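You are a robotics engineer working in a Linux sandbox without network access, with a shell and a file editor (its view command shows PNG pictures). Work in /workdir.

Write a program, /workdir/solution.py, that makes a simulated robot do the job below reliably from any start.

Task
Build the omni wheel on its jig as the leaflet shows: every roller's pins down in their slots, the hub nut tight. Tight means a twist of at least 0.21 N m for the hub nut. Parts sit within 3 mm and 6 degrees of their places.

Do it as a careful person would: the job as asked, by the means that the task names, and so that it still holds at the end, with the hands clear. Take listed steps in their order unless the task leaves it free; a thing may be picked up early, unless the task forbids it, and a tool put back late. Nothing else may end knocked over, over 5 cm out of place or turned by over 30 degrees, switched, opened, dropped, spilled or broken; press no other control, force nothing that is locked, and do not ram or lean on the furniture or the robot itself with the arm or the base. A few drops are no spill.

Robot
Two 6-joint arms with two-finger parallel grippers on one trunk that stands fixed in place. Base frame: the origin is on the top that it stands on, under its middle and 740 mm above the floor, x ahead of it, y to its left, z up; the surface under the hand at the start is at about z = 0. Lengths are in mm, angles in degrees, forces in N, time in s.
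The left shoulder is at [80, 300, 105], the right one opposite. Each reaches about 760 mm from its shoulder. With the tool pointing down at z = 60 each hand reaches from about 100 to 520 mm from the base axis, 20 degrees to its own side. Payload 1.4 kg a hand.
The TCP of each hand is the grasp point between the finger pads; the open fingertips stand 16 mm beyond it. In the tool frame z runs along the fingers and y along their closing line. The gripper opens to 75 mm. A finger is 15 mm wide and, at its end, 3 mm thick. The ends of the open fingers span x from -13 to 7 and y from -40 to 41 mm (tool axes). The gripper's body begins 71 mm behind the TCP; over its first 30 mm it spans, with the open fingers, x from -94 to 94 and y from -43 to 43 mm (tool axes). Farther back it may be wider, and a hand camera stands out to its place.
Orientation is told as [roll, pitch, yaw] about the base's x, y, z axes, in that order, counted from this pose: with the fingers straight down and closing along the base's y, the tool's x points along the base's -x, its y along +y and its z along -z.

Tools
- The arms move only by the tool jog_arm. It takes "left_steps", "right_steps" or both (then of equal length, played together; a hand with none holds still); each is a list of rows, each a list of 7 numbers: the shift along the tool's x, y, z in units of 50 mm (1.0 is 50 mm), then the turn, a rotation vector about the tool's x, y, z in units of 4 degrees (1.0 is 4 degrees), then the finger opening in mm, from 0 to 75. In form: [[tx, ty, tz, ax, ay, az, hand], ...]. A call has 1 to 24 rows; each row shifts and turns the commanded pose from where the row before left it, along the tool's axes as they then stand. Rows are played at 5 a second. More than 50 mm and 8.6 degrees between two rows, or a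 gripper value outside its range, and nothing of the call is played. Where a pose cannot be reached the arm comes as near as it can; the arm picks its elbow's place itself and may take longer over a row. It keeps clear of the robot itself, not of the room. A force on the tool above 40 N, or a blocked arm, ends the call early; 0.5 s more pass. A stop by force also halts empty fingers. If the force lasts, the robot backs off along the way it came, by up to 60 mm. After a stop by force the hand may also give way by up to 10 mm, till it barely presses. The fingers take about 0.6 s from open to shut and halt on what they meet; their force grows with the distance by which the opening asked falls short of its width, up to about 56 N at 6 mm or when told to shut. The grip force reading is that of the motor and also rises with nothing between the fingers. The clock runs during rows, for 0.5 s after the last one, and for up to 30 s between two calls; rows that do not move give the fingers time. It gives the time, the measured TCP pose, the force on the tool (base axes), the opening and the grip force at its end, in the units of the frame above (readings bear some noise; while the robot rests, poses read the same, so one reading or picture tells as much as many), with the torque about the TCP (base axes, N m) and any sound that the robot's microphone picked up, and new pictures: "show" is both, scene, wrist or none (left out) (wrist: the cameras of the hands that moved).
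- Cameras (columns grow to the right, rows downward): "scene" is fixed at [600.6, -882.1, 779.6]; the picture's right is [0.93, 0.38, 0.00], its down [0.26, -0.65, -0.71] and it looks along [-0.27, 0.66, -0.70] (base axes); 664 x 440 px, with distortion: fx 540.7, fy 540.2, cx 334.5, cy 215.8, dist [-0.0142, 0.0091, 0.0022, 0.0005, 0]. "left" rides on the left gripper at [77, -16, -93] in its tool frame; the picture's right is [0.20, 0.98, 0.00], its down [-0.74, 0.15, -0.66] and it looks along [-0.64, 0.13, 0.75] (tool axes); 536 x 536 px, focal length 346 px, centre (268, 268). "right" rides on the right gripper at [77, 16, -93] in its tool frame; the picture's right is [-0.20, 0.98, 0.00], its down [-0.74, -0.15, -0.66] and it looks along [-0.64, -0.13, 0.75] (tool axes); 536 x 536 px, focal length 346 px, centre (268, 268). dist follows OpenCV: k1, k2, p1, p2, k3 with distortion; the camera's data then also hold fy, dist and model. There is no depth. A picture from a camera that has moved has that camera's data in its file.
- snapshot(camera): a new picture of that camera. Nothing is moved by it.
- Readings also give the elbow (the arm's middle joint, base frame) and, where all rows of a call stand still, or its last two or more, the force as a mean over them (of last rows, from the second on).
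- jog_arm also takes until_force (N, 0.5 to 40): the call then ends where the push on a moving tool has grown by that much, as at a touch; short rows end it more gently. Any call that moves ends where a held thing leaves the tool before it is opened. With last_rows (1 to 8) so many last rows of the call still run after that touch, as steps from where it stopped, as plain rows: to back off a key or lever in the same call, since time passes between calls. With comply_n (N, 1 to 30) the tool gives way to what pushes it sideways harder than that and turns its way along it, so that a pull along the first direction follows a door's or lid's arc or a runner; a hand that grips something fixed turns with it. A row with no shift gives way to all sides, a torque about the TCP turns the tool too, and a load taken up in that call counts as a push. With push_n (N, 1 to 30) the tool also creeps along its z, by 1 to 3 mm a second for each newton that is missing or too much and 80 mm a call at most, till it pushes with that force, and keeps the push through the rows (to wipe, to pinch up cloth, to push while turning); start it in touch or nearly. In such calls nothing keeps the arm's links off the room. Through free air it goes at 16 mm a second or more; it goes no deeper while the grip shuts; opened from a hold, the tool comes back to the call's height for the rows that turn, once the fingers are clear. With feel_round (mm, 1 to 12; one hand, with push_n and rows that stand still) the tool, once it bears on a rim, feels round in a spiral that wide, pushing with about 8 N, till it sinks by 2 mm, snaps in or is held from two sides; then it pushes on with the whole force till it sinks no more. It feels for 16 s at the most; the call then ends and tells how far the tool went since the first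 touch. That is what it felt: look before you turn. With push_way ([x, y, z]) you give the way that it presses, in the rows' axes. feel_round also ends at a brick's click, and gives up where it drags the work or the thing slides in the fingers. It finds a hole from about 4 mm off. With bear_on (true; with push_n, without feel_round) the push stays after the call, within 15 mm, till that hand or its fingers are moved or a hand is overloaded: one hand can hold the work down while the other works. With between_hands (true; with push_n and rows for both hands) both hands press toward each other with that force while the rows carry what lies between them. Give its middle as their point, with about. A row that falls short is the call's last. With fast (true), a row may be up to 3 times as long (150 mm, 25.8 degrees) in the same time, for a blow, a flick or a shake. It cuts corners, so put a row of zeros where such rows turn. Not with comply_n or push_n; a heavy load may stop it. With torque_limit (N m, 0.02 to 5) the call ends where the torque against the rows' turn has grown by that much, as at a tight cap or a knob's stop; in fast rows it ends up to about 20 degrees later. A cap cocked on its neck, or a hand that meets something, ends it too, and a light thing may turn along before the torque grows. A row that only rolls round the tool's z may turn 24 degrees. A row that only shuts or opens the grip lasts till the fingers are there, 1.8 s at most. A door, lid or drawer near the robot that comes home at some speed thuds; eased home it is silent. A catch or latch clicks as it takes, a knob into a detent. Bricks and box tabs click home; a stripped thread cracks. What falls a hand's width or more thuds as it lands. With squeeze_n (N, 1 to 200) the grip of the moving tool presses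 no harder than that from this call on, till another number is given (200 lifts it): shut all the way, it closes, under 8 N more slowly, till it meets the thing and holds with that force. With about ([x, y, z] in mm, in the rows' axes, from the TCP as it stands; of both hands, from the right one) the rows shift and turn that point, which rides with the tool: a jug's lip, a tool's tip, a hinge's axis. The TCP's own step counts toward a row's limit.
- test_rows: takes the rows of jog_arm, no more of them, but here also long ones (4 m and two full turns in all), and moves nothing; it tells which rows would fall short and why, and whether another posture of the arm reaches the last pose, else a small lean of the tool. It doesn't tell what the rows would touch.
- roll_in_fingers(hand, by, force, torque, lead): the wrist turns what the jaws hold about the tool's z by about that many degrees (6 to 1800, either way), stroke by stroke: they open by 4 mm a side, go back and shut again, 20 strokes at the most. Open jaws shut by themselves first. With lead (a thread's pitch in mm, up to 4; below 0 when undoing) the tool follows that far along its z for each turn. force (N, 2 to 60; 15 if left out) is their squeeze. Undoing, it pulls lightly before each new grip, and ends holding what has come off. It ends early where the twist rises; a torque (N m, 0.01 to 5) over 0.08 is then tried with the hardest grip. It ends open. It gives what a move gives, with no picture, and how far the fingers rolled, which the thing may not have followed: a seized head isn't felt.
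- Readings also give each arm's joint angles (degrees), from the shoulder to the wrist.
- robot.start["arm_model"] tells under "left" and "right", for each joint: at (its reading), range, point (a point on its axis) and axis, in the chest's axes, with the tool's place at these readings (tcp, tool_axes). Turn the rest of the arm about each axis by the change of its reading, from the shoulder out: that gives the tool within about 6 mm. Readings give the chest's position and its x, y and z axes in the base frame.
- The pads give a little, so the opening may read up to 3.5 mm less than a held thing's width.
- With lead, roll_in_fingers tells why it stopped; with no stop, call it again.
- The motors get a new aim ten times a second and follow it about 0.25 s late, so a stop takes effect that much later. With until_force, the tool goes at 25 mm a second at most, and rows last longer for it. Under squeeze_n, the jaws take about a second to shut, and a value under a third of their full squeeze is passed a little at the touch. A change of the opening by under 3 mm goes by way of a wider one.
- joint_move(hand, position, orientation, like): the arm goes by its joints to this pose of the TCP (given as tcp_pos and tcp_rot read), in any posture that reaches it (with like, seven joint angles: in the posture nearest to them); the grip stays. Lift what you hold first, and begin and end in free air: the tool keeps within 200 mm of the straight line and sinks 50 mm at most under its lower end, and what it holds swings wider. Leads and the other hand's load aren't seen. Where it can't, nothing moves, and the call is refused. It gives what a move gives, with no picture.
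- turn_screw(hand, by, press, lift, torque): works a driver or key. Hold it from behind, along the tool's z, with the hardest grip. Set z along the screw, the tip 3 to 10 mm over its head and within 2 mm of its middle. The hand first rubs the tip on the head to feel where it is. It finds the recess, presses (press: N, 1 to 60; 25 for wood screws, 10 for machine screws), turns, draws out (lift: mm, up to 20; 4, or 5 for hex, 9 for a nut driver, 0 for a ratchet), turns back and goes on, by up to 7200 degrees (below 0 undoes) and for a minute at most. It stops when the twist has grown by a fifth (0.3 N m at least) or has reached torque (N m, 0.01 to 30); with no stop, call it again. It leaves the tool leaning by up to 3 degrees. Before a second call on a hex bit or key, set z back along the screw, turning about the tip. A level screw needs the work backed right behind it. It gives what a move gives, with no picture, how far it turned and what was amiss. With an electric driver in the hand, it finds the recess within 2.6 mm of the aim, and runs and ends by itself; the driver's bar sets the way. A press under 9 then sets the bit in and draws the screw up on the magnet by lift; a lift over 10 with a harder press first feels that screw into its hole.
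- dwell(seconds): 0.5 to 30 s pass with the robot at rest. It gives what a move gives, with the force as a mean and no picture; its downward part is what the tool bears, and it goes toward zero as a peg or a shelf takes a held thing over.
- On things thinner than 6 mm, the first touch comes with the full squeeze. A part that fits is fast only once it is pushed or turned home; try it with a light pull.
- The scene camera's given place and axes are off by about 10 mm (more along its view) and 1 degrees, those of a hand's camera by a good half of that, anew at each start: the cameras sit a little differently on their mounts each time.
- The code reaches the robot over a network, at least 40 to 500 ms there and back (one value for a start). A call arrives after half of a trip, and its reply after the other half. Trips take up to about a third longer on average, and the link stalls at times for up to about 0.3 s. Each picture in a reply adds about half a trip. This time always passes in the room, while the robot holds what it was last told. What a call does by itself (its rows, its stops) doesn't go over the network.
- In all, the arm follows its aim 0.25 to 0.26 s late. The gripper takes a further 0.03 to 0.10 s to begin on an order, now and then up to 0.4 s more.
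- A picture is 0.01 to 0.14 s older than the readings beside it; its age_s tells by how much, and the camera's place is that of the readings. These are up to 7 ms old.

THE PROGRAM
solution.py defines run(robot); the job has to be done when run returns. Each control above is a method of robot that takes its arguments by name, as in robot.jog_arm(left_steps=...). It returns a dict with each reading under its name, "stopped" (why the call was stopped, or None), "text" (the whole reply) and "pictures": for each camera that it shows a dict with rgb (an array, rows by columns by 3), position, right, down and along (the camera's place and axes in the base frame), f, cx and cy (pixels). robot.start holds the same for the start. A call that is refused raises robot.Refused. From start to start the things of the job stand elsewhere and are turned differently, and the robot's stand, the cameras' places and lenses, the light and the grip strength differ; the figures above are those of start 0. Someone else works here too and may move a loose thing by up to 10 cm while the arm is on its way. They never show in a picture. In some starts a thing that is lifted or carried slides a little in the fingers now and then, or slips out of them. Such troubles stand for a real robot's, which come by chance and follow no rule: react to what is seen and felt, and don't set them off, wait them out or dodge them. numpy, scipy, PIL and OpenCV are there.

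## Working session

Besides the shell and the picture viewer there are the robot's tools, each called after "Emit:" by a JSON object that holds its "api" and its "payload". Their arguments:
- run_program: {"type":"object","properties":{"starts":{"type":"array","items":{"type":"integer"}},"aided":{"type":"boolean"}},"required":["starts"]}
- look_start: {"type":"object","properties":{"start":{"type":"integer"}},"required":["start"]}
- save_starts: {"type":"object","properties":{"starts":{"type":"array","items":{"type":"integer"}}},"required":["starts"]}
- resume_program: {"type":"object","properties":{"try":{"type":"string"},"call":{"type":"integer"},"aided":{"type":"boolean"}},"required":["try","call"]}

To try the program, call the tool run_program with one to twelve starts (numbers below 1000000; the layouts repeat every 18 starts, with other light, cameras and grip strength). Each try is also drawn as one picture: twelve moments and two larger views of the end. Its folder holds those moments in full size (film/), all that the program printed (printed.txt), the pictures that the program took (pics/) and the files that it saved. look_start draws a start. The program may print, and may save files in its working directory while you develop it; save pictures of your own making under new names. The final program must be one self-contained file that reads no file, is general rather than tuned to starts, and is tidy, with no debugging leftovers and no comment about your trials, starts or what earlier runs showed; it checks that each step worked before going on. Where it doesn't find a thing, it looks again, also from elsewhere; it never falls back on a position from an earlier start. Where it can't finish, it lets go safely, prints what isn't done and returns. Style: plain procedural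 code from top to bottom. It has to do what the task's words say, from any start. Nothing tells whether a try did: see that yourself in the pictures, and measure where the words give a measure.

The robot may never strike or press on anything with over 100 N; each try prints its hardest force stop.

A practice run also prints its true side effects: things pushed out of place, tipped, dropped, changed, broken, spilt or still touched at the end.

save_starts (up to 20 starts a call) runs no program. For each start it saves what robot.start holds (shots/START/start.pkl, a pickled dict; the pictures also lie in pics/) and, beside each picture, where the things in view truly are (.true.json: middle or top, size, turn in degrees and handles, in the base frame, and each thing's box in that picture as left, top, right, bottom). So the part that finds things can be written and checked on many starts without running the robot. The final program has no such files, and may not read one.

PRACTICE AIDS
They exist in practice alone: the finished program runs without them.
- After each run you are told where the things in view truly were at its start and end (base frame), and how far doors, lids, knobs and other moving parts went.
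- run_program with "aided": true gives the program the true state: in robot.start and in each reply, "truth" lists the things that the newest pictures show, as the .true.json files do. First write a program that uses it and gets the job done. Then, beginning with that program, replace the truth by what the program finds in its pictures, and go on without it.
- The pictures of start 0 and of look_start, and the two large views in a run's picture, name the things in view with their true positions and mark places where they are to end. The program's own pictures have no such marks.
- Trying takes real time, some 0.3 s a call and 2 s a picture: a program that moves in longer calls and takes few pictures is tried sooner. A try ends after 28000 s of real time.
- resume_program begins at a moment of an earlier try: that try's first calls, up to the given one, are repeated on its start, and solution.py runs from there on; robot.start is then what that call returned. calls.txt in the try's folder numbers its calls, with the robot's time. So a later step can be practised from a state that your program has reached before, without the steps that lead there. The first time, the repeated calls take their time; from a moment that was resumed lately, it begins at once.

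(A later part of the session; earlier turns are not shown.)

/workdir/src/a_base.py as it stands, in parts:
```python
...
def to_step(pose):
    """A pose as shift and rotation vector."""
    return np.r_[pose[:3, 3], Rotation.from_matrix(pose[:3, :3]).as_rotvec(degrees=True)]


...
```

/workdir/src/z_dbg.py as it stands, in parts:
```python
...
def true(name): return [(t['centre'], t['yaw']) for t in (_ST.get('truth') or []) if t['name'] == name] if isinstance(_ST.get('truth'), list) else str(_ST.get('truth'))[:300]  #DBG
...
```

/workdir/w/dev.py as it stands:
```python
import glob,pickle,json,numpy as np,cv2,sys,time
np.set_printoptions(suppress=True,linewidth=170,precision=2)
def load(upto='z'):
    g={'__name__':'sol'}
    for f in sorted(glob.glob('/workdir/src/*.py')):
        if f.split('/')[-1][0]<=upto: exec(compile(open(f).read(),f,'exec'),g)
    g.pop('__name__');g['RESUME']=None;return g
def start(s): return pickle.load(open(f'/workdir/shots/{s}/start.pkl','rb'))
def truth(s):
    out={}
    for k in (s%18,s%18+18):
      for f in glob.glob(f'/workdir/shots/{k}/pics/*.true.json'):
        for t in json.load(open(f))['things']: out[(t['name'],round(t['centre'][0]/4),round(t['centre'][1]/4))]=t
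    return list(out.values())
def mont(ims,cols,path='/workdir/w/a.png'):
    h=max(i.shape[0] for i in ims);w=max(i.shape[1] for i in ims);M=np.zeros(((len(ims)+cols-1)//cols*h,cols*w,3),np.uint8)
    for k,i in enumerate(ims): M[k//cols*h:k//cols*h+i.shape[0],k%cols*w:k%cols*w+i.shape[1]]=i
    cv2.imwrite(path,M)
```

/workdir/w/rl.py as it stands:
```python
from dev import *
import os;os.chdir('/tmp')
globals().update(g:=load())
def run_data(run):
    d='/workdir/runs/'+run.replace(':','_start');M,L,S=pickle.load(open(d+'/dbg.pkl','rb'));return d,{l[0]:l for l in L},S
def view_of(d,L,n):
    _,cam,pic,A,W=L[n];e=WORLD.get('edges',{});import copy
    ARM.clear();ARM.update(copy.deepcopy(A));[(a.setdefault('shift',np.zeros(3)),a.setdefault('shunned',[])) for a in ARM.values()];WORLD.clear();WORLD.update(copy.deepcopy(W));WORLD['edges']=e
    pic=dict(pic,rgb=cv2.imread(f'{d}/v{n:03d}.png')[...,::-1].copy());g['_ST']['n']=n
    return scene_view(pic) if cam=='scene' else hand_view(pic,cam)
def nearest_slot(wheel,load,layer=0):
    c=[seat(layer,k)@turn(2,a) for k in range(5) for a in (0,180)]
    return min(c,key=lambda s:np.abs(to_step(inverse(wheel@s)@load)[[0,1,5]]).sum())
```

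```bash
cd /workdir/w; python3 st1.py 024; head -60 ../runs/024_start93/log.txt | cut -c1-220; cat show.py
```

```text
89 looks [6, 5, 6, 4, 5, 8, 5, 5, 7, 4, 5, 6, 6] p126:left the p126:PUT ASIDE
90 looks [8, 5, 5, 5, 8, 8, 6, 18, 10, 5, 9, 7, 8] p151:RELAY
91 looks [4, 5, 7, 9, 6, 9, 4, 8, 5, 6, 9, 6, 7] p70:RELAY
92 looks [7, 4, 5, 5, 6, 12, 16, 4, 9, 4, 6, 6, 16] p65:RELAY p140held[ 0.8 -4.3 -1.3]
93 looks [0] p9:blocked p9:out of reach p9:out of reach p9:out of reach p9:out of reach p9:out of reach p9:out of reach p9:out of reach p9:out of reach p9:out of reach p9:out of reach p9:out of reach p9:out of reach p9:out of reach p9:out of reach p9:out of reach p9:out of reach p9:out of reach p9:out of reach p9:out of reach p9:out of reach p9:out of reach p9:out of reach p9:out of reach p9:out of reach p9:out of reach p9:out of reach p9:out of reach p9:out of reach p9:out of reach p9:out of reach p9:out of reach p9:out of reach p9:out of reach p9:out of reach p9:out of reach p9:out of reach p9:out of reach p9:out of reach p9:out of reach p9:out of reach p9:out of reach p9:out of reach p9:out of reach p9:out of reach p9:out of reach p9:out of reach p9:out of reach p9:out of reach p9:out of reach p9:out of reach p9:out of reach p9:out of reach p9:out of reach p9:out of reach p9:out of reach p9:out of reach p9:out of reach p9:out of reach p9:out of reach p9:out of reach p9:out of reach p9:out of reach p9:out of reach p9:out of reach p9:out of reach p9:out of reach p9:out of reach p9:out of reach p9:out of reach p9:out of reach p9:out of reach p9:out of reach p9:out of reach p9:out of reach p9:out of reach p9:out of reach p9:out of reach p9:out of reach p9:out of reach p9:out of reach p9:out of reach p9:out of reach p9:out of reach p9:out of reach p9:out of reach p9:out of reach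 p9:out of reach p9:out of reach p9:out of reach p9:out of reach p9:out of reach p9:out of reach p9:out of reach p9:out of reach p9:out of reach p9:out of reach p9:out of reach p9:out of reach p9:out of reach p9:out of reach p9:out of reach p9:out of reach p9:out of reach p9:out of reach p9:out of reach p9:out of reach p9:out of reach p9:out of reach p9:out of reach p9:out of reach p9:out of reach p9:out of reach p9:out of reach p9:out of reach p9:out of reach p9:out of reach p9:out of reach p9:out of reach p9:out of reach p9:out of reach p9:out of reach p9:out of reach p9:out of reach p9:out of reach p9:out of reach p9:out of reach p9:out of reach p9:out of reach p9:out of reach p9:out of reach p9:out of reach p9:out of reach p9:out of reach p9:out of reach p9:out of reach p9:out of reach p9:out of reach p9:out of reach p9:out of reach p9:out of reach p9:out of reach p9:out of reach p9:out of reach p9:out of reach p9:out of reach p9:out of reach p9:out of reach p9:out of reach p9:out of reach p9:out of reach p9:out of reach p9:out of reach p9:out of reach p9:out of reach p9:out of reach p9:out of reach p9:out of reach p9:out of reach p9:out of reach p9:out of reach p9:out of reach p9:out of reach p9:out of reach p9:out of reach p9:out of reach p9:out of reach p9:out of reach p9:out of reach p9:out of reach p9:out of reach p9:out of reach p9:out of reach p9:out of reach p9:out of reach p9:out of reach p9:out of reach p9:out of reach p9:out of reach p9:out of reach p9:out of reach p9:out of reach p9:out of reach p9:out of reach p9:out of reach p9:out of reach p9:out of reach p9:out of reach p9:out of reach p9:out of reach p9:out of reach p9:out of reach p9:out of reach p9:out of reach p9:out of reach p9:out of reach p9:out of reach p9:out of reach p9:out of reach p9:out of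 reach p9:out of reach p9:out of reach p9:out of reach p9:out of reach p9:out of reach p9:out of reach p9:out of reach p9:out of reach p9:out of reach p9:out of reach p9:TROUBLE
94 looks [5, 5, 5, 5, 9, 9, 6, 6, 4, 6, 4, 7, 9] p70held[ 0.1 -3.3 -1.2] p127:STRAY
95 looks [5, 10, 6, 4, 5, 9, 4, 7, 8, 6, 6, 7, 6] p71:pulled p77:pulled p83:pulled p85:RELAY p139:not where p178:left the p178:PUT ASIDE p194:not held p200held[-0.2  4.8 -2.6] p200:left the
96 looks [12, 5, 8, 5, 4, 8, 15, 6, 7, 4, 5, 6, 3] p71:STRAY
97 looks [6, 6, 6, 5, 6, 9, 4, 5, 5, 5, 6, 6, 9] p69held[-2.9 -1.4 -0.6]
98 looks [6, 13, 7, 6, 6, 7, 6, 6, 7, 4, 7, 6, 9] p137:STRAY
99 looks [5, 5, 8, 6, 5, 7, 5, 5, 11, 42, 18, 7, 7] p66:STRAY p101:out of reach p123slid[ 2.2 -0.3 -2.3] p141slid[ 2.1 -0.3 -2.2] p162held[-3.9  1.5  0.4]
100 looks [7, 5, 5, 8, 5, 8, 9, 6, 5, 10, 7, 6, 9]
   4.9 c2 p0 park left [ 20.0 -18.0 110.0  78.0   0.0   0.0] True
   7.3 c4 p1 travel left [ -25.0   -2.0   85.0   81.0    2.0 -102.0] 1
  12.6 c6 p2 travel left [-23.0   6.0  82.0  77.0   2.0 -82.0] 1
  15.2 c8 p3 travel left [-20.0  27.0  71.0  83.0   0.0 -79.0] 1
  17.5 c10 p4 travel left [-24.0  14.0  80.0  71.0   2.0 -30.0] 1
  21.6 c12 p5 travel left [-36.0  33.0  61.0  77.0  -1.0  31.0] 1
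  25.2 c14 p6 travel left [-42.0  19.0  78.0  75.0  -1.0  80.0] 1
  28.6 c16 p7 calib left 5 [ 0.0  0.0  0.0  5.7  0.6 -1.2] [24.0  2.5 -5.7] [382.3 112.7   0.0   0.0   0.0   8.6]
  28.6 c16 p7 calib right 0 [0.0 0.0 0.0 0.0 0.0 0.0] [0.0 0.0 0.0] [382.3 112.7   0.0   0.0   0.0   8.6]
  28.6 c16 p7 CHECKPOINT roller00 cpu 8
  28.6 c17 p8 park right [-40.0 -18.0 110.0  78.0   0.0   0.0] True
  34.0 c19 p9 travel right [-39.0  41.0  50.0  73.0  -2.0 102.0] 3
  36.7 c20 p9 STOP stopped in row 10 (right hand): the arm was blocked (forearm on something outside); the commanded pose is now the measured one [] 75.20 [ 0.9 -0.6  0.5]
  36.7 c20 p9 travel right [-39.0  48.0  37.0  80.0  -2.0  84.0] 1
  37.5 c21 p9 STOP None ['right hand out of reach, approached as far as the arm can'] 75.20 [1.4 0.2 1.4]
  37.5 c21 p9 travel right [-40.0  27.0  77.0  53.0  -3.0 102.0] 1
  38.3 c22 p9 STOP None ['right hand out of reach, approached as far as the arm can'] 75.20 [ 1.3 -1.1  2.0]
  38.3 c22 p9 travel right [ -27.0   39.0   53.0   72.0    2.0 -102.0] 1
  39.1 c23 p9 STOP None ['right hand out of reach, approached as far as the arm can'] 75.20 [ 1.1 -0.1  1.9]
  39.1 c23 p9 travel right [-40.0  31.0  70.0  56.0  -3.0  84.0] 1
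  39.9 c24 p9 STOP None ['right hand out of reach, approached as far as the arm can'] 75.20 [1.6 0.4 1.1]
  39.9 c24 p9 travel right [-27.0  46.0  40.0  78.0   2.0 -84.0] 1
  40.6 c25 p9 STOP None ['right hand out of reach, approached as far as the arm can'] 75.20 [ 1.0 -1.2  0.5]
  40.6 c25 p9 park right [-40.0 -18.0 110.0  78.0   0.0   0.0] True
  41.5 c26 p9 STOP None ['right hand out of reach, approached as far as the arm can'] 75.20 [ 0.8 -1.1  1.9]
  41.5 c26 p9 park right [-30.0 -18.0 110.0  78.0   0.0   0.0] True
  42.2 c27 p9 STOP None ['right hand out of reach, approached as far as the arm can'] 75.20 [0.7 0.1 0.7]
  42.2 c27 p9 park right [-40.0 -18.0 110.0  78.0   0.0 -80.0] True
  43.0 c28 p9 STOP None ['right hand out of reach, approached as far as the arm can'] 75.20 [ 0.1 -0.1  0.2]
  43.0 c28 p9 park right [-30.0 -18.0 110.0  78.0   0.0 -80.0] True
  43.8 c29 p9 STOP None ['right hand out of reach, approached as far as the arm can'] 75.20 [ 0.3 -0.1  0.9]
  43.8 c29 p9 park right [-40.0 -18.0 110.0  78.0   0.0  80.0] True
  44.6 c30 p9 STOP None ['right hand out of reach, approached as far as the arm can'] 75.20 [1.2 0.1 1.0]
  44.6 c30 p9 park right [-20.0 -18.0 110.0  78.0   0.0   0.0] True
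  45.4 c31 p9 STOP None ['right hand out of reach, approached as far as the arm can'] 75.20 [ 0.6  0.1 -0.4]
  45.4 c31 p9 park right [-20.0 -18.0 110.0  78.0   0.0 -80.0] True
  46.1 c32 p9 STOP None ['right hand out of reach, approached as far as the arm can'] 75.20 [ 0.7 -0.7  2.1]
  46.1 c32 p9 park right [-50.0 -18.0 110.0  78.0   0.0  80.0] True
  46.9 c33 p9 STOP None ['right hand out of reach, approached as far as the arm can'] 75.20 [1.4 1.0 1.8]
  46.9 c33 p9 travel right [-16.0  54.0  30.0  71.0  -2.0 103.0] 3
  47.7 c34 p9 STOP None ['right hand out of reach, approached as far as the arm can'] 75.20 [ 1.3 -0.6  0.4]
  47.7 c34 p9 travel right [-17.0  36.0  68.0  44.0  -3.0 103.0] 1
  48.5 c35 p9 STOP None ['right hand out of reach, approached as far as the arm can'] 75.20 [ 1.2 -1.0  1.3]
  48.5 c35 p9 travel right [-17.0  40.0  59.0  49.0  -3.0  85.0] 1
  49.3 c36 p9 STOP None ['right hand out of reach, approached as far as the arm can'] 75.20 [-0.2 -0.2  0.7]
  49.3 c36 p9 travel right [-17.0  28.0  88.0  24.0  -4.0 103.0] 1
  50.1 c37 p9 STOP None ['right hand out of reach, approached as far as the arm can'] 75.20 [-0.2 -0.5  0.5]
  50.1 c37 p9 travel right [-16.0  45.0  49.0  54.0  -3.0  67.0] 1
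  50.9 c38 p9 STOP None ['right hand out of reach, approached as far as the arm can'] 75.20 [0.7 0.5 0.8]
  50.9 c38 p9 travel right [  -5.0   52.0   35.0   69.0    2.0 -103.0] 1
  51.6 c39 p9 STOP None ['right hand out of reach, approached as far as the arm can'] 75.20 [ 0.6 -0.4  0.0]
  51.6 c39 p9 park right [-40.0 -18.0 110.0  78.0   0.0   0.0] True
  52.5 c40 p9 STOP None ['right hand out of reach, approached as far as the arm can'] 75.20 [ 1.7 -0.2  0.6]
  52.5 c40 p9 park right [-30.0 -18.0 110.0  78.0   0.0   0.0] True
  53.2 c41 p9 STOP None ['right hand out of reach, approached as far as the arm can'] 75.20 [0.5 0.5 0.0]
  53.2 c41 p9 park right [-40.0 -18.0 110.0  78.0   0.0 -80.0] True
  54.0 c42 p9 STOP None ['right hand out of reach, approached as far as the arm can'] 75.20 [ 0.7 -0.7  1.3]
  54.0 c42 p9 park right [-30.0 -18.0 110.0  78.0   0.0 -80.0] True
  54.8 c43 p9 STOP None ['right hand out of reach, approached as far as the arm can'] 75.20 [1.3 0.6 0.7]
  54.8 c43 p9 park right [-40.0 -18.0 110.0  78.0   0.0  80.0] True
import sys,pickle,cv2,numpy as np,glob
from dev import mont
run='/workdir/runs/'+sys.argv[1].replace(':','_start');M,L,S=pickle.load(open(run+'/dbg.pkl','rb'))
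idx=eval(sys.argv[2]);cols=int(sys.argv[3]) if len(sys.argv)>3 else 3
x0,y0,w,h,s=eval(sys.argv[4]) if len(sys.argv)>4 else (0,0,536,440,1)
ims=[]
for n in idx:
    im=cv2.imread(f'{run}/v{n:03d}.png');im=np.uint8(255*(im/255.)**.65)
    if im.shape[0]!=536: im=cv2.resize(im,(int(w*s),int(w*s*440/664)),interpolation=cv2.INTER_AREA)
    else: im=cv2.resize(im[y0:y0+h,x0:x0+w],None,fx=s,fy=s,interpolation=cv2.INTER_CUBIC if s>=1 else cv2.INTER_AREA)
    if len(sys.argv)<6:
      for tag,px,P in S.get(n,[]):
        for u in px.astype('f'): cv2.circle(im,tuple(np.int32((u-[x0,y0]+.5)*s).tolist()),0 if s<1.6 else 1,(0,255,0),-1)
    cv2.putText(im,f'{n} '+'|'.join(t[0] for t in S.get(n,[]))[:60],(3,14),0,.45,(0,255,255),1);ims.append(im)
mont(ims,cols)
```

View /workdir/runs/024_start93/film.png

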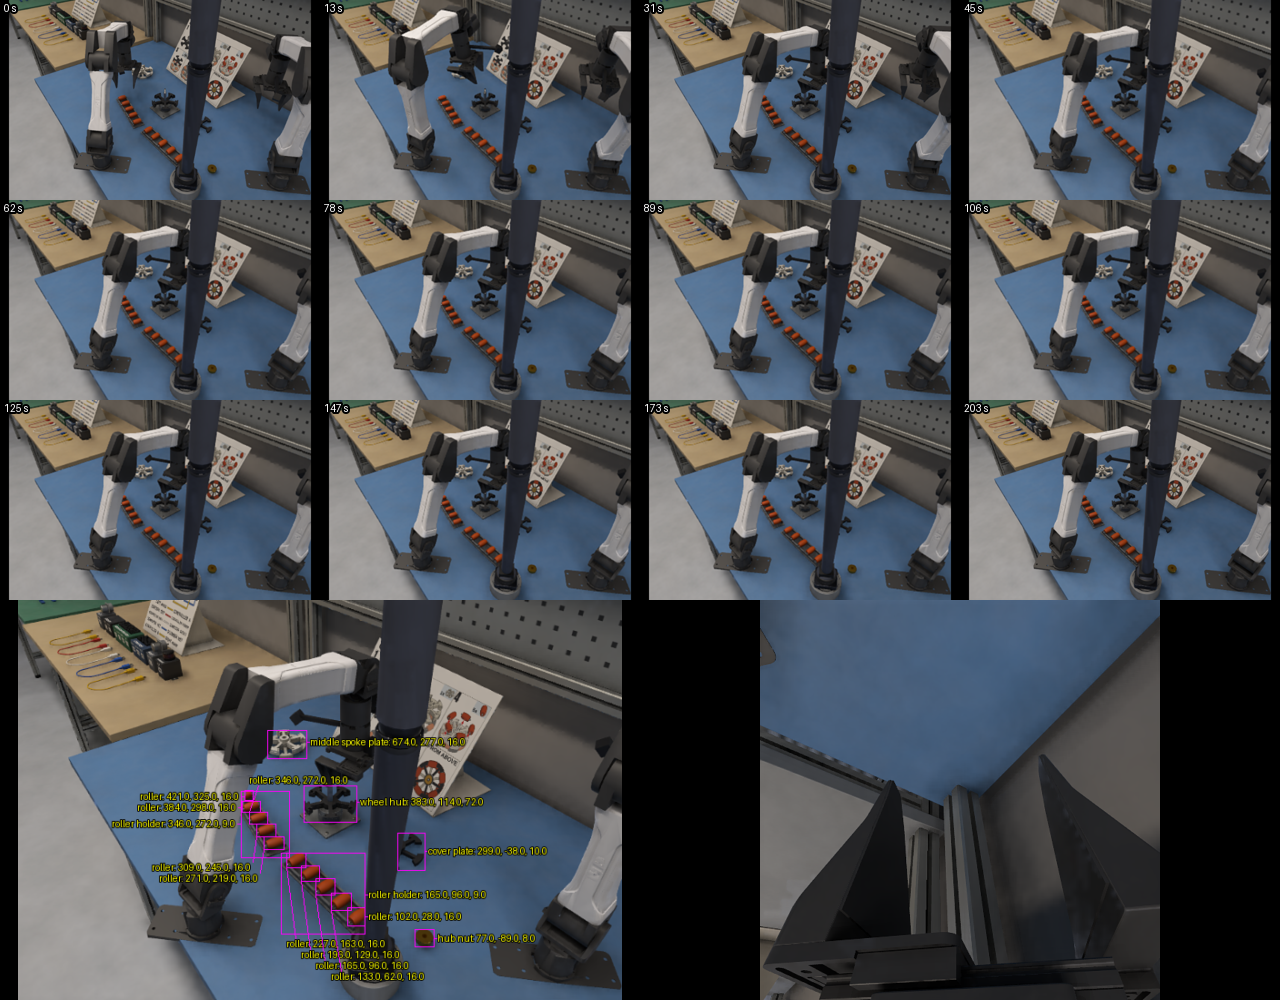

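```bash
cd /workdir/w; sed -n 14,26p ../runs/024_start93/calls.txt | cut -c1-400; cat > t66.py <<'EOF'
from rl import *
d,L,S=run_data('024:93')
M=pickle.load(open(d+'/dbg.pkl','rb'))[0]
for n in sorted(L)[:10]:
    W=L[n][4];print(n,L[n][1],to_step(W['leaflet'])[[0,1,5]],[(t['kind'],t['pose'][:2,3].round()) for t in W['loose']] if n>7 else '')
for m in M[8:14]: print(m[0],*[np.round(x,1) for x in m[1:5]])
EOF
python3 t66.py; python3 show.py 024:93 "[1,8,9]" 2 "(0,0,536,440,1.6)"; grep -h -o "leaflet middle[^;]*" -r ../runs/*/ --include=*.txt | sort | uniq -c | head
```

```text
14 25.3 s snapshot
15 28.6 s jog_arm
16 28.6 s snapshot
17 31.3 s snapshot
18 34.0 s jog_arm
19 34.1 s snapshot
20 36.7 s jog_arm
21 37.5 s jog_arm
22 38.3 s jog_arm
23 39.1 s jog_arm
24 39.9 s jog_arm
25 40.6 s jog_arm
26 41.5 s jog_arm
1 scene [494.0 -81.0 158.0] 
2 left [494.0 -81.0 158.0] 
3 left [494.0 -81.0 158.0] 
4 left [494.0 -81.0 158.0] 
5 left [494.0 -81.0 158.0] 
6 left [494.0 -81.0 158.0] 
7 left [494.0 -81.0 158.0] 
8 scene [ 656.0 -219.0    7.0] []
9 scene [ 656.0 -219.0    7.0] []
left [-35.9  33.2  61.0  77.5  -0.4  31.1] [-35.9  33.2  61.0  77.5  -0.4  31.1] [-42.5  18.6  78.1  75.4  -1.5  79.6] [-42.4  18.2  79.0  74.9  -1.4  79.7]
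right [  0.4  -9.7 100.4  76.5  -0.4  -0.0] [  0.4  -9.7 100.4  76.5  -0.4  -0.0] [-40.0 -18.0 110.0  78.0  -0.0  -0.0] [-40.3 -18.5 110.5  77.6   0.4  -0.1]
right [-40.3 -18.5 110.5  77.6   0.4  -0.1] [-39.2  36.0  50.5  73.1  -1.7 101.9] [-39.2  40.5  50.5  73.1  -1.7 101.9] [-40.7  -1.4  89.7  90.7  -0.8  44.1]
right [-40.7  -1.4  89.7  90.7  -0.8  44.1] [-40.7  -1.4  89.7  90.7  -0.8  44.1] [-39.2  47.7  36.9  79.5  -1.7  83.9] [-40.7  -1.4  89.7  90.5  -0.8  44.1]
right [-40.7  -1.4  89.7  90.5  -0.8  44.1] [-40.7  -1.4  89.7  90.5  -0.8  44.1] [-39.7  26.7  76.8  52.7  -2.8 101.7] [-40.7  -1.4  89.7  90.5  -0.8  44.1]
right [-40.7  -1.4  89.7  90.5  -0.8  44.1] [-40.7  -1.4  89.7  90.5  -0.8  44.1] [ -26.7   39.4   52.6   72.1    1.7 -102.0] [-40.7  -1.4  89.7  90.5  -0.8  44.1]
```

View /workdir/w/a.png

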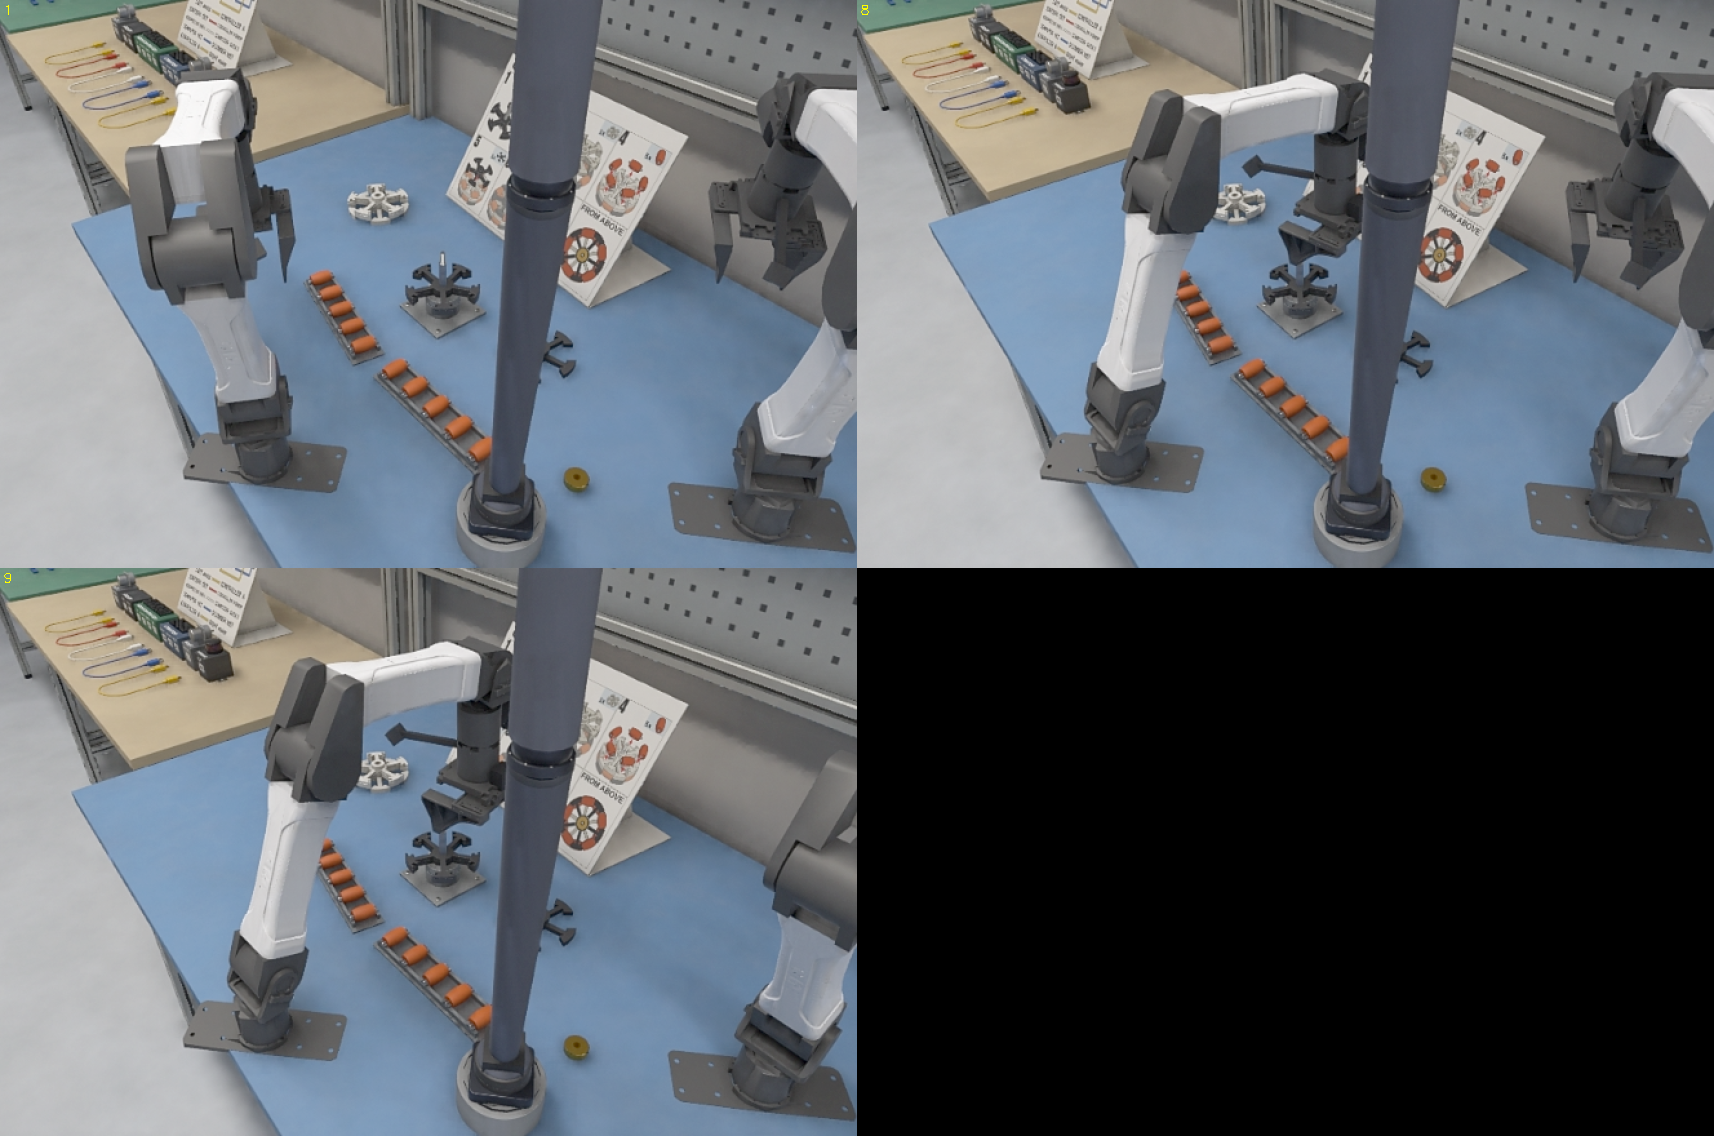

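Emit:
{"api": "save_starts", "payload": {"starts": [93,1000,1001,1002,1003,1004,1005,1006,1007,1008,1009,1010,1011,1012,1013,1014,1015,1016,1017,1018]}}

```text
shots/93: start.pkl, pics/000_scene.true.json, pics/000_right.true.json, pics/000_left.true.json
shots/1000: start.pkl, pics/000_scene.true.json, pics/000_right.true.json, pics/000_left.true.json
shots/1001: start.pkl, pics/000_scene.true.json, pics/000_right.true.json, pics/000_left.true.json
shots/1002: start.pkl, pics/000_scene.true.json, pics/000_right.true.json, pics/000_left.true.json
shots/1003: start.pkl, pics/000_scene.true.json, pics/000_right.true.json, pics/000_left.true.json
shots/1004: start.pkl, pics/000_scene.true.json, pics/000_right.true.json, pics/000_left.true.json
shots/1005: start.pkl, pics/000_scene.true.json, pics/000_right.true.json, pics/000_left.true.json
shots/1006: start.pkl, pics/000_scene.true.json, pics/000_right.true.json, pics/000_left.true.json
shots/1007: start.pkl, pics/000_scene.true.json, pics/000_right.true.json, pics/000_left.true.json
shots/1008: start.pkl, pics/000_scene.true.json, pics/000_right.true.json, pics/000_left.true.json
shots/1009: start.pkl, pics/000_scene.true.json, pics/000_right.true.json, pics/000_left.true.json
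shots/1010: start.pkl, pics/000_scene.true.json, pics/000_right.true.json, pics/000_left.true.json
shots/1011: start.pkl, pics/000_scene.true.json, pics/000_right.true.json, pics/000_left.true.json
shots/1012: start.pkl, pics/000_scene.true.json, pics/000_right.true.json, pics/000_left.true.json
shots/1013: start.pkl, pics/000_scene.true.json, pics/000_right.true.json, pics/000_left.true.json
shots/1014: start.pkl, pics/000_scene.true.json, pics/000_right.true.json, pics/000_left.true.json
shots/1015: start.pkl, pics/000_scene.true.json, pics/000_right.true.json, pics/000_left.true.json
shots/1016: start.pkl, pics/000_scene.true.json, pics/000_right.true.json, pics/000_left.true.json
shots/1017: start.pkl, pics/000_scene.true.json, pics/000_right.true.json, pics/000_left.true.json
shots/1018: start.pkl, pics/000_scene.true.json, pics/000_right.true.json, pics/000_left.true.json
```

```bash
cd /workdir/w; ls ../shots | tr '\n' ' '; cat build.py; python3 - <<'EOF'
from dev import *
for s in list(range(0,36,3))+[93]:
    try: p=start(s)['pictures']['scene']
    except Exception as e: print(s,e);continue
    print(s,np.array(p['position']),np.array(p['along']),p['f'],p['rgb'].shape)
print(json.load(open(glob.glob('/workdir/shots/93/pics/*scene.true.json')[0])))
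EOF
```

```text
0 1 10 1000 1001 1002 1003 1004 1005 1006 1007 1008 1009 1010 1011 1012 1013 1014 1015 1016 1017 1018 11 12 13 14 15 16 17 18 19 2 20 21 22 23 24 25 26 27 28 29 3 30 31 32 33 34 35 4 5 6 7 8 9 93 import glob,sys,re,pickle
final=len(sys.argv)>1 and sys.argv[1]=='final'
src=''.join(open(f).read() for f in sorted(glob.glob('/workdir/src/*.py')))
if final:
    src=''.join(l for l in src.splitlines(True) if not l.rstrip().endswith('#DBG')).rstrip()+'\n'
else:
    res=None
    if len(sys.argv)>1:
        a,w,s=pickle.load(open(sys.argv[1],'rb'));w['edges']={};res=pickle.dumps((a,w,s))
    src+=f'RESUME = {res!r}\n'
open('/workdir/solution.py','w').write(src);compile(src,'solution.py','exec');print(len(src.splitlines()),'lines')
0 [ 600.6 -882.1  779.6] [-0.27  0.66 -0.7 ] 540.7 (440, 664, 3)
3 [-220.   198.9  940.2] [ 0.58 -0.07 -0.81] 519.1 (440, 664, 3)
6 [ 256.7 -441.8 1064.1] [ 0.02  0.25 -0.97] 435.2 (440, 664, 3)
9 [-759.   341.7  609.4] [ 0.81 -0.45 -0.37] 583.3 (440, 664, 3)
12 [  272.3 -1356.9  1494.3] [ 0.02  0.66 -0.75] 583.3 (440, 664, 3)
15 [ 632.3 -234.4 1061.1] [-0.19  0.22 -0.96] 476.4 (440, 664, 3)
18 [  386.  -1157.9  1050.8] [-0.05  0.71 -0.7 ] 583.3 (440, 664, 3)
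21 [-542.1  -78.6 1091. ] [ 0.64  0.21 -0.73] 583.3 (440, 664, 3)
24 [ 392.6 -513.8 1038.9] [-0.09  0.28 -0.96] 509.9 (440, 664, 3)
27 [ 138.9 -318.  1097.2] [ 0.09  0.1  -0.99] 452.5 (440, 664, 3)
30 [ 505.7 -838.   932.4] [-0.22  0.55 -0.8 ] 536.3 (440, 664, 3)
33 [ 630.7 -345.4 1031.4] [-0.21  0.31 -0.93] 480.8 (440, 664, 3)
93 [-432.9   11.4  692. ] [ 0.79  0.11 -0.61] 522.8 (440, 664, 3)
{'time_s': 0.0, 'things': [{'name': 'middle spoke plate', 'centre': [674.0, 277.0, 16.0], 'size': [118.0, 117.0, 32.0], 'yaw': -129.0, 'tilt': 0, 'foot_top_z': [0.0, 32.0], 'box': [269, 143, 317, 174]}, {'name': 'cover plate', 'centre': [299.0, -38.0, 10.0], 'size': [115.0, 117.0, 20.0], 'yaw': 24.0, 'tilt': 0, 'foot_top_z': [0.0, 20.0], 'box': [417, 256, 447, 297]}, {'name': 'roller', 'centre': [421.0, 325.0, 16.0], 'size': [22.0, 22.0, 44.0], 'yaw': -145.0, 'tilt': 90, 'foot_top_z': [5.0, 27.0], 'box': [238, 209, 258, 222]}, {'name': 'roller', 'centre': [384.0, 298.0, 16.0], 'size': [22.0, 22.0, 44.0], 'yaw': -145.0, 'tilt': 90, 'foot_top_z': [5.0, 27.0], 'box': [246, 221, 266, 233]}, {'name': 'roller', 'centre': [346.0, 272.0, 16.0], 'size': [22.0, 22.0, 44.0], 'yaw': -145.0, 'tilt': 90, 'foot_top_z': [5.0, 27.0], 'box': [254, 233, 274, 246]}, {'name': 'roller', 'centre': [309.0, 245.0, 16.0], 'size': [22.0, 22.0, 44.0], 'yaw': -145.0, 'tilt': 90, 'foot_top_z': [5.0, 27.0], 'box': [262, 246, 283, 260]}, {'name': 'roller', 'centre': [271.0, 219.0, 16.0], 'size': [22.0, 22.0, 44.0], 'yaw': -145.0, 'tilt': 90, 'foot_top_z': [5.0, 27.0], 'box': [270, 260, 292, 274]}, {'name': 'roller', 'centre': [227.0, 163.0, 16.0], 'size': [22.0, 22.0, 44.0], 'yaw': -133.0, 'tilt': 90, 'foot_top_z': [5.0, 27.0], 'box': [295, 278, 316, 294]}, {'name': 'roller', 'centre': [196.0, 129.0, 16.0], 'size':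 [22.0, 22.0, 44.0], 'yaw': -133.0, 'tilt': 90, 'foot_top_z': [5.0, 27.0], 'box': [311, 292, 331, 309]}, {'name': 'roller', 'centre': [165.0, 96.0, 16.0], 'size': [22.0, 22.0, 44.0], 'yaw': -133.0, 'tilt': 90, 'foot_top_z': [5.0, 27.0], 'box': [327, 306, 348, 324]}, {'name': 'roller', 'centre': [133.0, 62.0, 16.0], 'size': [22.0, 22.0, 44.0], 'yaw': -133.0, 'tilt': 90, 'foot_top_z': [5.0, 27.0], 'box': [344, 322, 366, 341]}, {'name': 'roller', 'centre': [102.0, 28.0, 16.0], 'size': [22.0, 22.0, 44.0], 'yaw': -133.0, 'tilt': 90, 'foot_top_z': [5.0, 27.0], 'box': [362, 338, 381, 358]}, {'name': 'hub nut', 'centre': [77.0, -89.0, 8.0], 'size': [30.0, 30.0, 15.0], 'yaw': -26.0, 'tilt': 0, 'foot_top_z': [0.0, 15.0], 'box': [436, 362, 457, 381]}, {'name': 'roller holder', 'centre': [346.0, 272.0, 9.0], 'size': [224.0, 52.0, 18.0], 'yaw': -145.0, 'tilt': 0, 'foot_top_z': [0.0, 18.0], 'box': [235, 210, 298, 283]}, {'name': 'wheel hub', 'centre': [383.0, 114.0, 72.0], 'size': [115.0, 117.0, 88.0], 'yaw': -135.0, 'tilt': 0, 'foot_top_z': [28.0, 116.0], 'box': [314, 195, 372, 244]}, {'name': 'roller holder', 'centre': [165.0, 96.0, 9.0], 'size': [224.0, 52.0, 18.0], 'yaw': -133.0, 'tilt': 0, 'foot_top_z': [0.0, 18.0], 'box': [289, 278, 381, 367]}]}
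```

Emit:
{"api": "save_starts", "payload": {"starts": [1019,1020,1021,1022,1023,1024,1025,1026,1027,1028,1029,1030,1031,1032,1033,1034,1035,1036,1037,1038]}}

```text
shots/1019: start.pkl, pics/000_scene.true.json, pics/000_right.true.json, pics/000_left.true.json
shots/1020: start.pkl, pics/000_scene.true.json, pics/000_right.true.json, pics/000_left.true.json
shots/1021: start.pkl, pics/000_scene.true.json, pics/000_right.true.json, pics/000_left.true.json
shots/1022: start.pkl, pics/000_scene.true.json, pics/000_right.true.json, pics/000_left.true.json
shots/1023: start.pkl, pics/000_scene.true.json, pics/000_right.true.json, pics/000_left.true.json
shots/1024: start.pkl, pics/000_scene.true.json, pics/000_right.true.json, pics/000_left.true.json
shots/1025: start.pkl, pics/000_scene.true.json, pics/000_right.true.json, pics/000_left.true.json
shots/1026: start.pkl, pics/000_scene.true.json, pics/000_right.true.json, pics/000_left.true.json
shots/1027: start.pkl, pics/000_scene.true.json, pics/000_right.true.json, pics/000_left.true.json
shots/1028: start.pkl, pics/000_scene.true.json, pics/000_right.true.json, pics/000_left.true.json
shots/1029: start.pkl, pics/000_scene.true.json, pics/000_right.true.json, pics/000_left.true.json
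shots/1030: start.pkl, pics/000_scene.true.json, pics/000_right.true.json, pics/000_left.true.json
shots/1031: start.pkl, pics/000_scene.true.json, pics/000_right.true.json, pics/000_left.true.json
shots/1032: start.pkl, pics/000_scene.true.json, pics/000_right.true.json, pics/000_left.true.json
shots/1033: start.pkl, pics/000_scene.true.json, pics/000_right.true.json, pics/000_left.true.json
shots/1034: start.pkl, pics/000_scene.true.json, pics/000_right.true.json, pics/000_left.true.json
shots/1035: start.pkl, pics/000_scene.true.json, pics/000_right.true.json, pics/000_left.true.json
shots/1036: start.pkl, pics/000_scene.true.json, pics/000_right.true.json, pics/000_left.true.json
shots/1037: start.pkl, pics/000_scene.true.json, pics/000_right.true.json, pics/000_left.true.json
shots/1038: start.pkl, pics/000_scene.true.json, pics/000_right.true.json, pics/000_left.true.json
```

Emit:
{"api": "save_starts", "payload": {"starts": [1039,1040,1041,1042,1043,1044,1045,1046,1047,1048,1049,1050,1051,1052,1053,1054,1055,1056,1057,1058]}}

```text
shots/1039: start.pkl, pics/000_scene.true.json, pics/000_right.true.json, pics/000_left.true.json
shots/1040: start.pkl, pics/000_scene.true.json, pics/000_right.true.json, pics/000_left.true.json
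shots/1041: start.pkl, pics/000_scene.true.json, pics/000_right.true.json, pics/000_left.true.json
shots/1042: start.pkl, pics/000_scene.true.json, pics/000_right.true.json, pics/000_left.true.json
shots/1043: start.pkl, pics/000_scene.true.json, pics/000_right.true.json, pics/000_left.true.json
shots/1044: start.pkl, pics/000_scene.true.json, pics/000_right.true.json, pics/000_left.true.json
shots/1045: start.pkl, pics/000_scene.true.json, pics/000_right.true.json, pics/000_left.true.json
shots/1046: start.pkl, pics/000_scene.true.json, pics/000_right.true.json, pics/000_left.true.json
shots/1047: start.pkl, pics/000_scene.true.json, pics/000_right.true.json, pics/000_left.true.json
shots/1048: start.pkl, pics/000_scene.true.json, pics/000_right.true.json, pics/000_left.true.json
shots/1049: start.pkl, pics/000_scene.true.json, pics/000_right.true.json, pics/000_left.true.json
shots/1050: start.pkl, pics/000_scene.true.json, pics/000_right.true.json, pics/000_left.true.json
shots/1051: start.pkl, pics/000_scene.true.json, pics/000_right.true.json, pics/000_left.true.json
shots/1052: start.pkl, pics/000_scene.true.json, pics/000_right.true.json, pics/000_left.true.json
shots/1053: start.pkl, pics/000_scene.true.json, pics/000_right.true.json, pics/000_left.true.json
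shots/1054: start.pkl, pics/000_scene.true.json, pics/000_right.true.json, pics/000_left.true.json
shots/1055: start.pkl, pics/000_scene.true.json, pics/000_right.true.json, pics/000_left.true.json
shots/1056: start.pkl, pics/000_scene.true.json, pics/000_right.true.json, pics/000_left.true.json
shots/1057: start.pkl, pics/000_scene.true.json, pics/000_right.true.json, pics/000_left.true.json
shots/1058: start.pkl, pics/000_scene.true.json, pics/000_right.true.json, pics/000_left.true.json
```

Emit:
{"api": "save_starts", "payload": {"starts": [1059,1060,1061,1062,1063,1064,1065,1066,1067,1068,1069,1070,1071,1072,1073,1074,1075,1076,1077,1078]}}

```text
shots/1059: start.pkl, pics/000_scene.true.json, pics/000_right.true.json, pics/000_left.true.json
shots/1060: start.pkl, pics/000_scene.true.json, pics/000_right.true.json, pics/000_left.true.json
shots/1061: start.pkl, pics/000_scene.true.json, pics/000_right.true.json, pics/000_left.true.json
shots/1062: start.pkl, pics/000_scene.true.json, pics/000_right.true.json, pics/000_left.true.json
shots/1063: start.pkl, pics/000_scene.true.json, pics/000_right.true.json, pics/000_left.true.json
shots/1064: start.pkl, pics/000_scene.true.json, pics/000_right.true.json, pics/000_left.true.json
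shots/1065: start.pkl, pics/000_scene.true.json, pics/000_right.true.json, pics/000_left.true.json
shots/1066: start.pkl, pics/000_scene.true.json, pics/000_right.true.json, pics/000_left.true.json
shots/1067: start.pkl, pics/000_scene.true.json, pics/000_right.true.json, pics/000_left.true.json
shots/1068: start.pkl, pics/000_scene.true.json, pics/000_right.true.json, pics/000_left.true.json
shots/1069: start.pkl, pics/000_scene.true.json, pics/000_right.true.json, pics/000_left.true.json
shots/1070: start.pkl, pics/000_scene.true.json, pics/000_right.true.json, pics/000_left.true.json
shots/1071: start.pkl, pics/000_scene.true.json, pics/000_right.true.json, pics/000_left.true.json
shots/1072: start.pkl, pics/000_scene.true.json, pics/000_right.true.json, pics/000_left.true.json
shots/1073: start.pkl, pics/000_scene.true.json, pics/000_right.true.json, pics/000_left.true.json
shots/1074: start.pkl, pics/000_scene.true.json, pics/000_right.true.json, pics/000_left.true.json
shots/1075: start.pkl, pics/000_scene.true.json, pics/000_right.true.json, pics/000_left.true.json
shots/1076: start.pkl, pics/000_scene.true.json, pics/000_right.true.json, pics/000_left.true.json
shots/1077: start.pkl, pics/000_scene.true.json, pics/000_right.true.json, pics/000_left.true.json
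shots/1078: start.pkl, pics/000_scene.true.json, pics/000_right.true.json, pics/000_left.true.json
```

Emit:
{"api": "save_starts", "payload": {"starts": [1079,1080,1081,1082,1083,1084,1085,1086,1087,1088,1089,1090,1091,1092,1093,1094,1095,1096,1097,1098]}}

```text
shots/1079: start.pkl, pics/000_scene.true.json, pics/000_right.true.json, pics/000_left.true.json
shots/1080: start.pkl, pics/000_scene.true.json, pics/000_right.true.json, pics/000_left.true.json
shots/1081: start.pkl, pics/000_scene.true.json, pics/000_right.true.json, pics/000_left.true.json
shots/1082: start.pkl, pics/000_scene.true.json, pics/000_right.true.json, pics/000_left.true.json
shots/1083: start.pkl, pics/000_scene.true.json, pics/000_right.true.json, pics/000_left.true.json
shots/1084: start.pkl, pics/000_scene.true.json, pics/000_right.true.json, pics/000_left.true.json
shots/1085: start.pkl, pics/000_scene.true.json, pics/000_right.true.json, pics/000_left.true.json
shots/1086: start.pkl, pics/000_scene.true.json, pics/000_right.true.json, pics/000_left.true.json
shots/1087: start.pkl, pics/000_scene.true.json, pics/000_right.true.json, pics/000_left.true.json
shots/1088: start.pkl, pics/000_scene.true.json, pics/000_right.true.json, pics/000_left.true.json
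shots/1089: start.pkl, pics/000_scene.true.json, pics/000_right.true.json, pics/000_left.true.json
shots/1090: start.pkl, pics/000_scene.true.json, pics/000_right.true.json, pics/000_left.true.json
shots/1091: start.pkl, pics/000_scene.true.json, pics/000_right.true.json, pics/000_left.true.json
shots/1092: start.pkl, pics/000_scene.true.json, pics/000_right.true.json, pics/000_left.true.json
shots/1093: start.pkl, pics/000_scene.true.json, pics/000_right.true.json, pics/000_left.true.json
shots/1094: start.pkl, pics/000_scene.true.json, pics/000_right.true.json, pics/000_left.true.json
shots/1095: start.pkl, pics/000_scene.true.json, pics/000_right.true.json, pics/000_left.true.json
shots/1096: start.pkl, pics/000_scene.true.json, pics/000_right.true.json, pics/000_left.true.json
shots/1097: start.pkl, pics/000_scene.true.json, pics/000_right.true.json, pics/000_left.true.json
shots/1098: start.pkl, pics/000_scene.true.json, pics/000_right.true.json, pics/000_left.true.json
```

Emit:
{"api": "save_starts", "payload": {"starts": [1099,1100,1101,1102,1103,1104,1105,1106,1107,1108,1109,1110,1111,1112,1113,1114,1115,1116,1117,1118]}}

```text
shots/1099: start.pkl, pics/000_scene.true.json, pics/000_right.true.json, pics/000_left.true.json
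shots/1100: start.pkl, pics/000_scene.true.json, pics/000_right.true.json, pics/000_left.true.json
shots/1101: start.pkl, pics/000_scene.true.json, pics/000_right.true.json, pics/000_left.true.json
shots/1102: start.pkl, pics/000_scene.true.json, pics/000_right.true.json, pics/000_left.true.json
shots/1103: start.pkl, pics/000_scene.true.json, pics/000_right.true.json, pics/000_left.true.json
shots/1104: start.pkl, pics/000_scene.true.json, pics/000_right.true.json, pics/000_left.true.json
shots/1105: start.pkl, pics/000_scene.true.json, pics/000_right.true.json, pics/000_left.true.json
shots/1106: start.pkl, pics/000_scene.true.json, pics/000_right.true.json, pics/000_left.true.json
shots/1107: start.pkl, pics/000_scene.true.json, pics/000_right.true.json, pics/000_left.true.json
shots/1108: start.pkl, pics/000_scene.true.json, pics/000_right.true.json, pics/000_left.true.json
shots/1109: start.pkl, pics/000_scene.true.json, pics/000_right.true.json, pics/000_left.true.json
shots/1110: start.pkl, pics/000_scene.true.json, pics/000_right.true.json, pics/000_left.true.json
shots/1111: start.pkl, pics/000_scene.true.json, pics/000_right.true.json, pics/000_left.true.json
shots/1112: start.pkl, pics/000_scene.true.json, pics/000_right.true.json, pics/000_left.true.json
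shots/1113: start.pkl, pics/000_scene.true.json, pics/000_right.true.json, pics/000_left.true.json
shots/1114: start.pkl, pics/000_scene.true.json, pics/000_right.true.json, pics/000_left.true.json
shots/1115: start.pkl, pics/000_scene.true.json, pics/000_right.true.json, pics/000_left.true.json
shots/1116: start.pkl, pics/000_scene.true.json, pics/000_right.true.json, pics/000_left.true.json
shots/1117: start.pkl, pics/000_scene.true.json, pics/000_right.true.json, pics/000_left.true.json
shots/1118: start.pkl, pics/000_scene.true.json, pics/000_right.true.json, pics/000_left.true.json
```

Emit:
{"api": "save_starts", "payload": {"starts": [1119,1120,1121,1122,1123,1124,1125,1126,1127,1128,1129,1130,1131,1132,1133,1134,1135,1136,1137,1138]}}

```text
shots/1119: start.pkl, pics/000_scene.true.json, pics/000_right.true.json, pics/000_left.true.json
shots/1120: start.pkl, pics/000_scene.true.json, pics/000_right.true.json, pics/000_left.true.json
shots/1121: start.pkl, pics/000_scene.true.json, pics/000_right.true.json, pics/000_left.true.json
shots/1122: start.pkl, pics/000_scene.true.json, pics/000_right.true.json, pics/000_left.true.json
shots/1123: start.pkl, pics/000_scene.true.json, pics/000_right.true.json, pics/000_left.true.json
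shots/1124: start.pkl, pics/000_scene.true.json, pics/000_right.true.json, pics/000_left.true.json
shots/1125: start.pkl, pics/000_scene.true.json, pics/000_right.true.json, pics/000_left.true.json
shots/1126: start.pkl, pics/000_scene.true.json, pics/000_right.true.json, pics/000_left.true.json
shots/1127: start.pkl, pics/000_scene.true.json, pics/000_right.true.json, pics/000_left.true.json
shots/1128: start.pkl, pics/000_scene.true.json, pics/000_right.true.json, pics/000_left.true.json
shots/1129: start.pkl, pics/000_scene.true.json, pics/000_right.true.json, pics/000_left.true.json
shots/1130: start.pkl, pics/000_scene.true.json, pics/000_right.true.json, pics/000_left.true.json
shots/1131: start.pkl, pics/000_scene.true.json, pics/000_right.true.json, pics/000_left.true.json
shots/1132: start.pkl, pics/000_scene.true.json, pics/000_right.true.json, pics/000_left.true.json
shots/1133: start.pkl, pics/000_scene.true.json, pics/000_right.true.json, pics/000_left.true.json
shots/1134: start.pkl, pics/000_scene.true.json, pics/000_right.true.json, pics/000_left.true.json
shots/1135: start.pkl, pics/000_scene.true.json, pics/000_right.true.json, pics/000_left.true.json
shots/1136: start.pkl, pics/000_scene.true.json, pics/000_right.true.json, pics/000_left.true.json
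shots/1137: start.pkl, pics/000_scene.true.json, pics/000_right.true.json, pics/000_left.true.json
shots/1138: start.pkl, pics/000_scene.true.json, pics/000_right.true.json, pics/000_left.true.json
```

Emit:
{"api": "save_starts", "payload": {"starts": [1139,1140,1141,1142,1143,1144,1145,1146,1147,1148,1149,1150,1151,1152,1153,1154,1155,1156,1157,1158]}}

```text
shots/1139: start.pkl, pics/000_scene.true.json, pics/000_right.true.json, pics/000_left.true.json
shots/1140: start.pkl, pics/000_scene.true.json, pics/000_right.true.json, pics/000_left.true.json
shots/1141: start.pkl, pics/000_scene.true.json, pics/000_right.true.json, pics/000_left.true.json
shots/1142: start.pkl, pics/000_scene.true.json, pics/000_right.true.json, pics/000_left.true.json
shots/1143: start.pkl, pics/000_scene.true.json, pics/000_right.true.json, pics/000_left.true.json
shots/1144: start.pkl, pics/000_scene.true.json, pics/000_right.true.json, pics/000_left.true.json
shots/1145: start.pkl, pics/000_scene.true.json, pics/000_right.true.json, pics/000_left.true.json
shots/1146: start.pkl, pics/000_scene.true.json, pics/000_right.true.json, pics/000_left.true.json
shots/1147: start.pkl, pics/000_scene.true.json, pics/000_right.true.json, pics/000_left.true.json
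shots/1148: start.pkl, pics/000_scene.true.json, pics/000_right.true.json, pics/000_left.true.json
shots/1149: start.pkl, pics/000_scene.true.json, pics/000_right.true.json, pics/000_left.true.json
shots/1150: start.pkl, pics/000_scene.true.json, pics/000_right.true.json, pics/000_left.true.json
shots/1151: start.pkl, pics/000_scene.true.json, pics/000_right.true.json, pics/000_left.true.json
shots/1152: start.pkl, pics/000_scene.true.json, pics/000_right.true.json, pics/000_left.true.json
shots/1153: start.pkl, pics/000_scene.true.json, pics/000_right.true.json, pics/000_left.true.json
shots/1154: start.pkl, pics/000_scene.true.json, pics/000_right.true.json, pics/000_left.true.json
shots/1155: start.pkl, pics/000_scene.true.json, pics/000_right.true.json, pics/000_left.true.json
shots/1156: start.pkl, pics/000_scene.true.json, pics/000_right.true.json, pics/000_left.true.json
shots/1157: start.pkl, pics/000_scene.true.json, pics/000_right.true.json, pics/000_left.true.json
shots/1158: start.pkl, pics/000_scene.true.json, pics/000_right.true.json, pics/000_left.true.json
```

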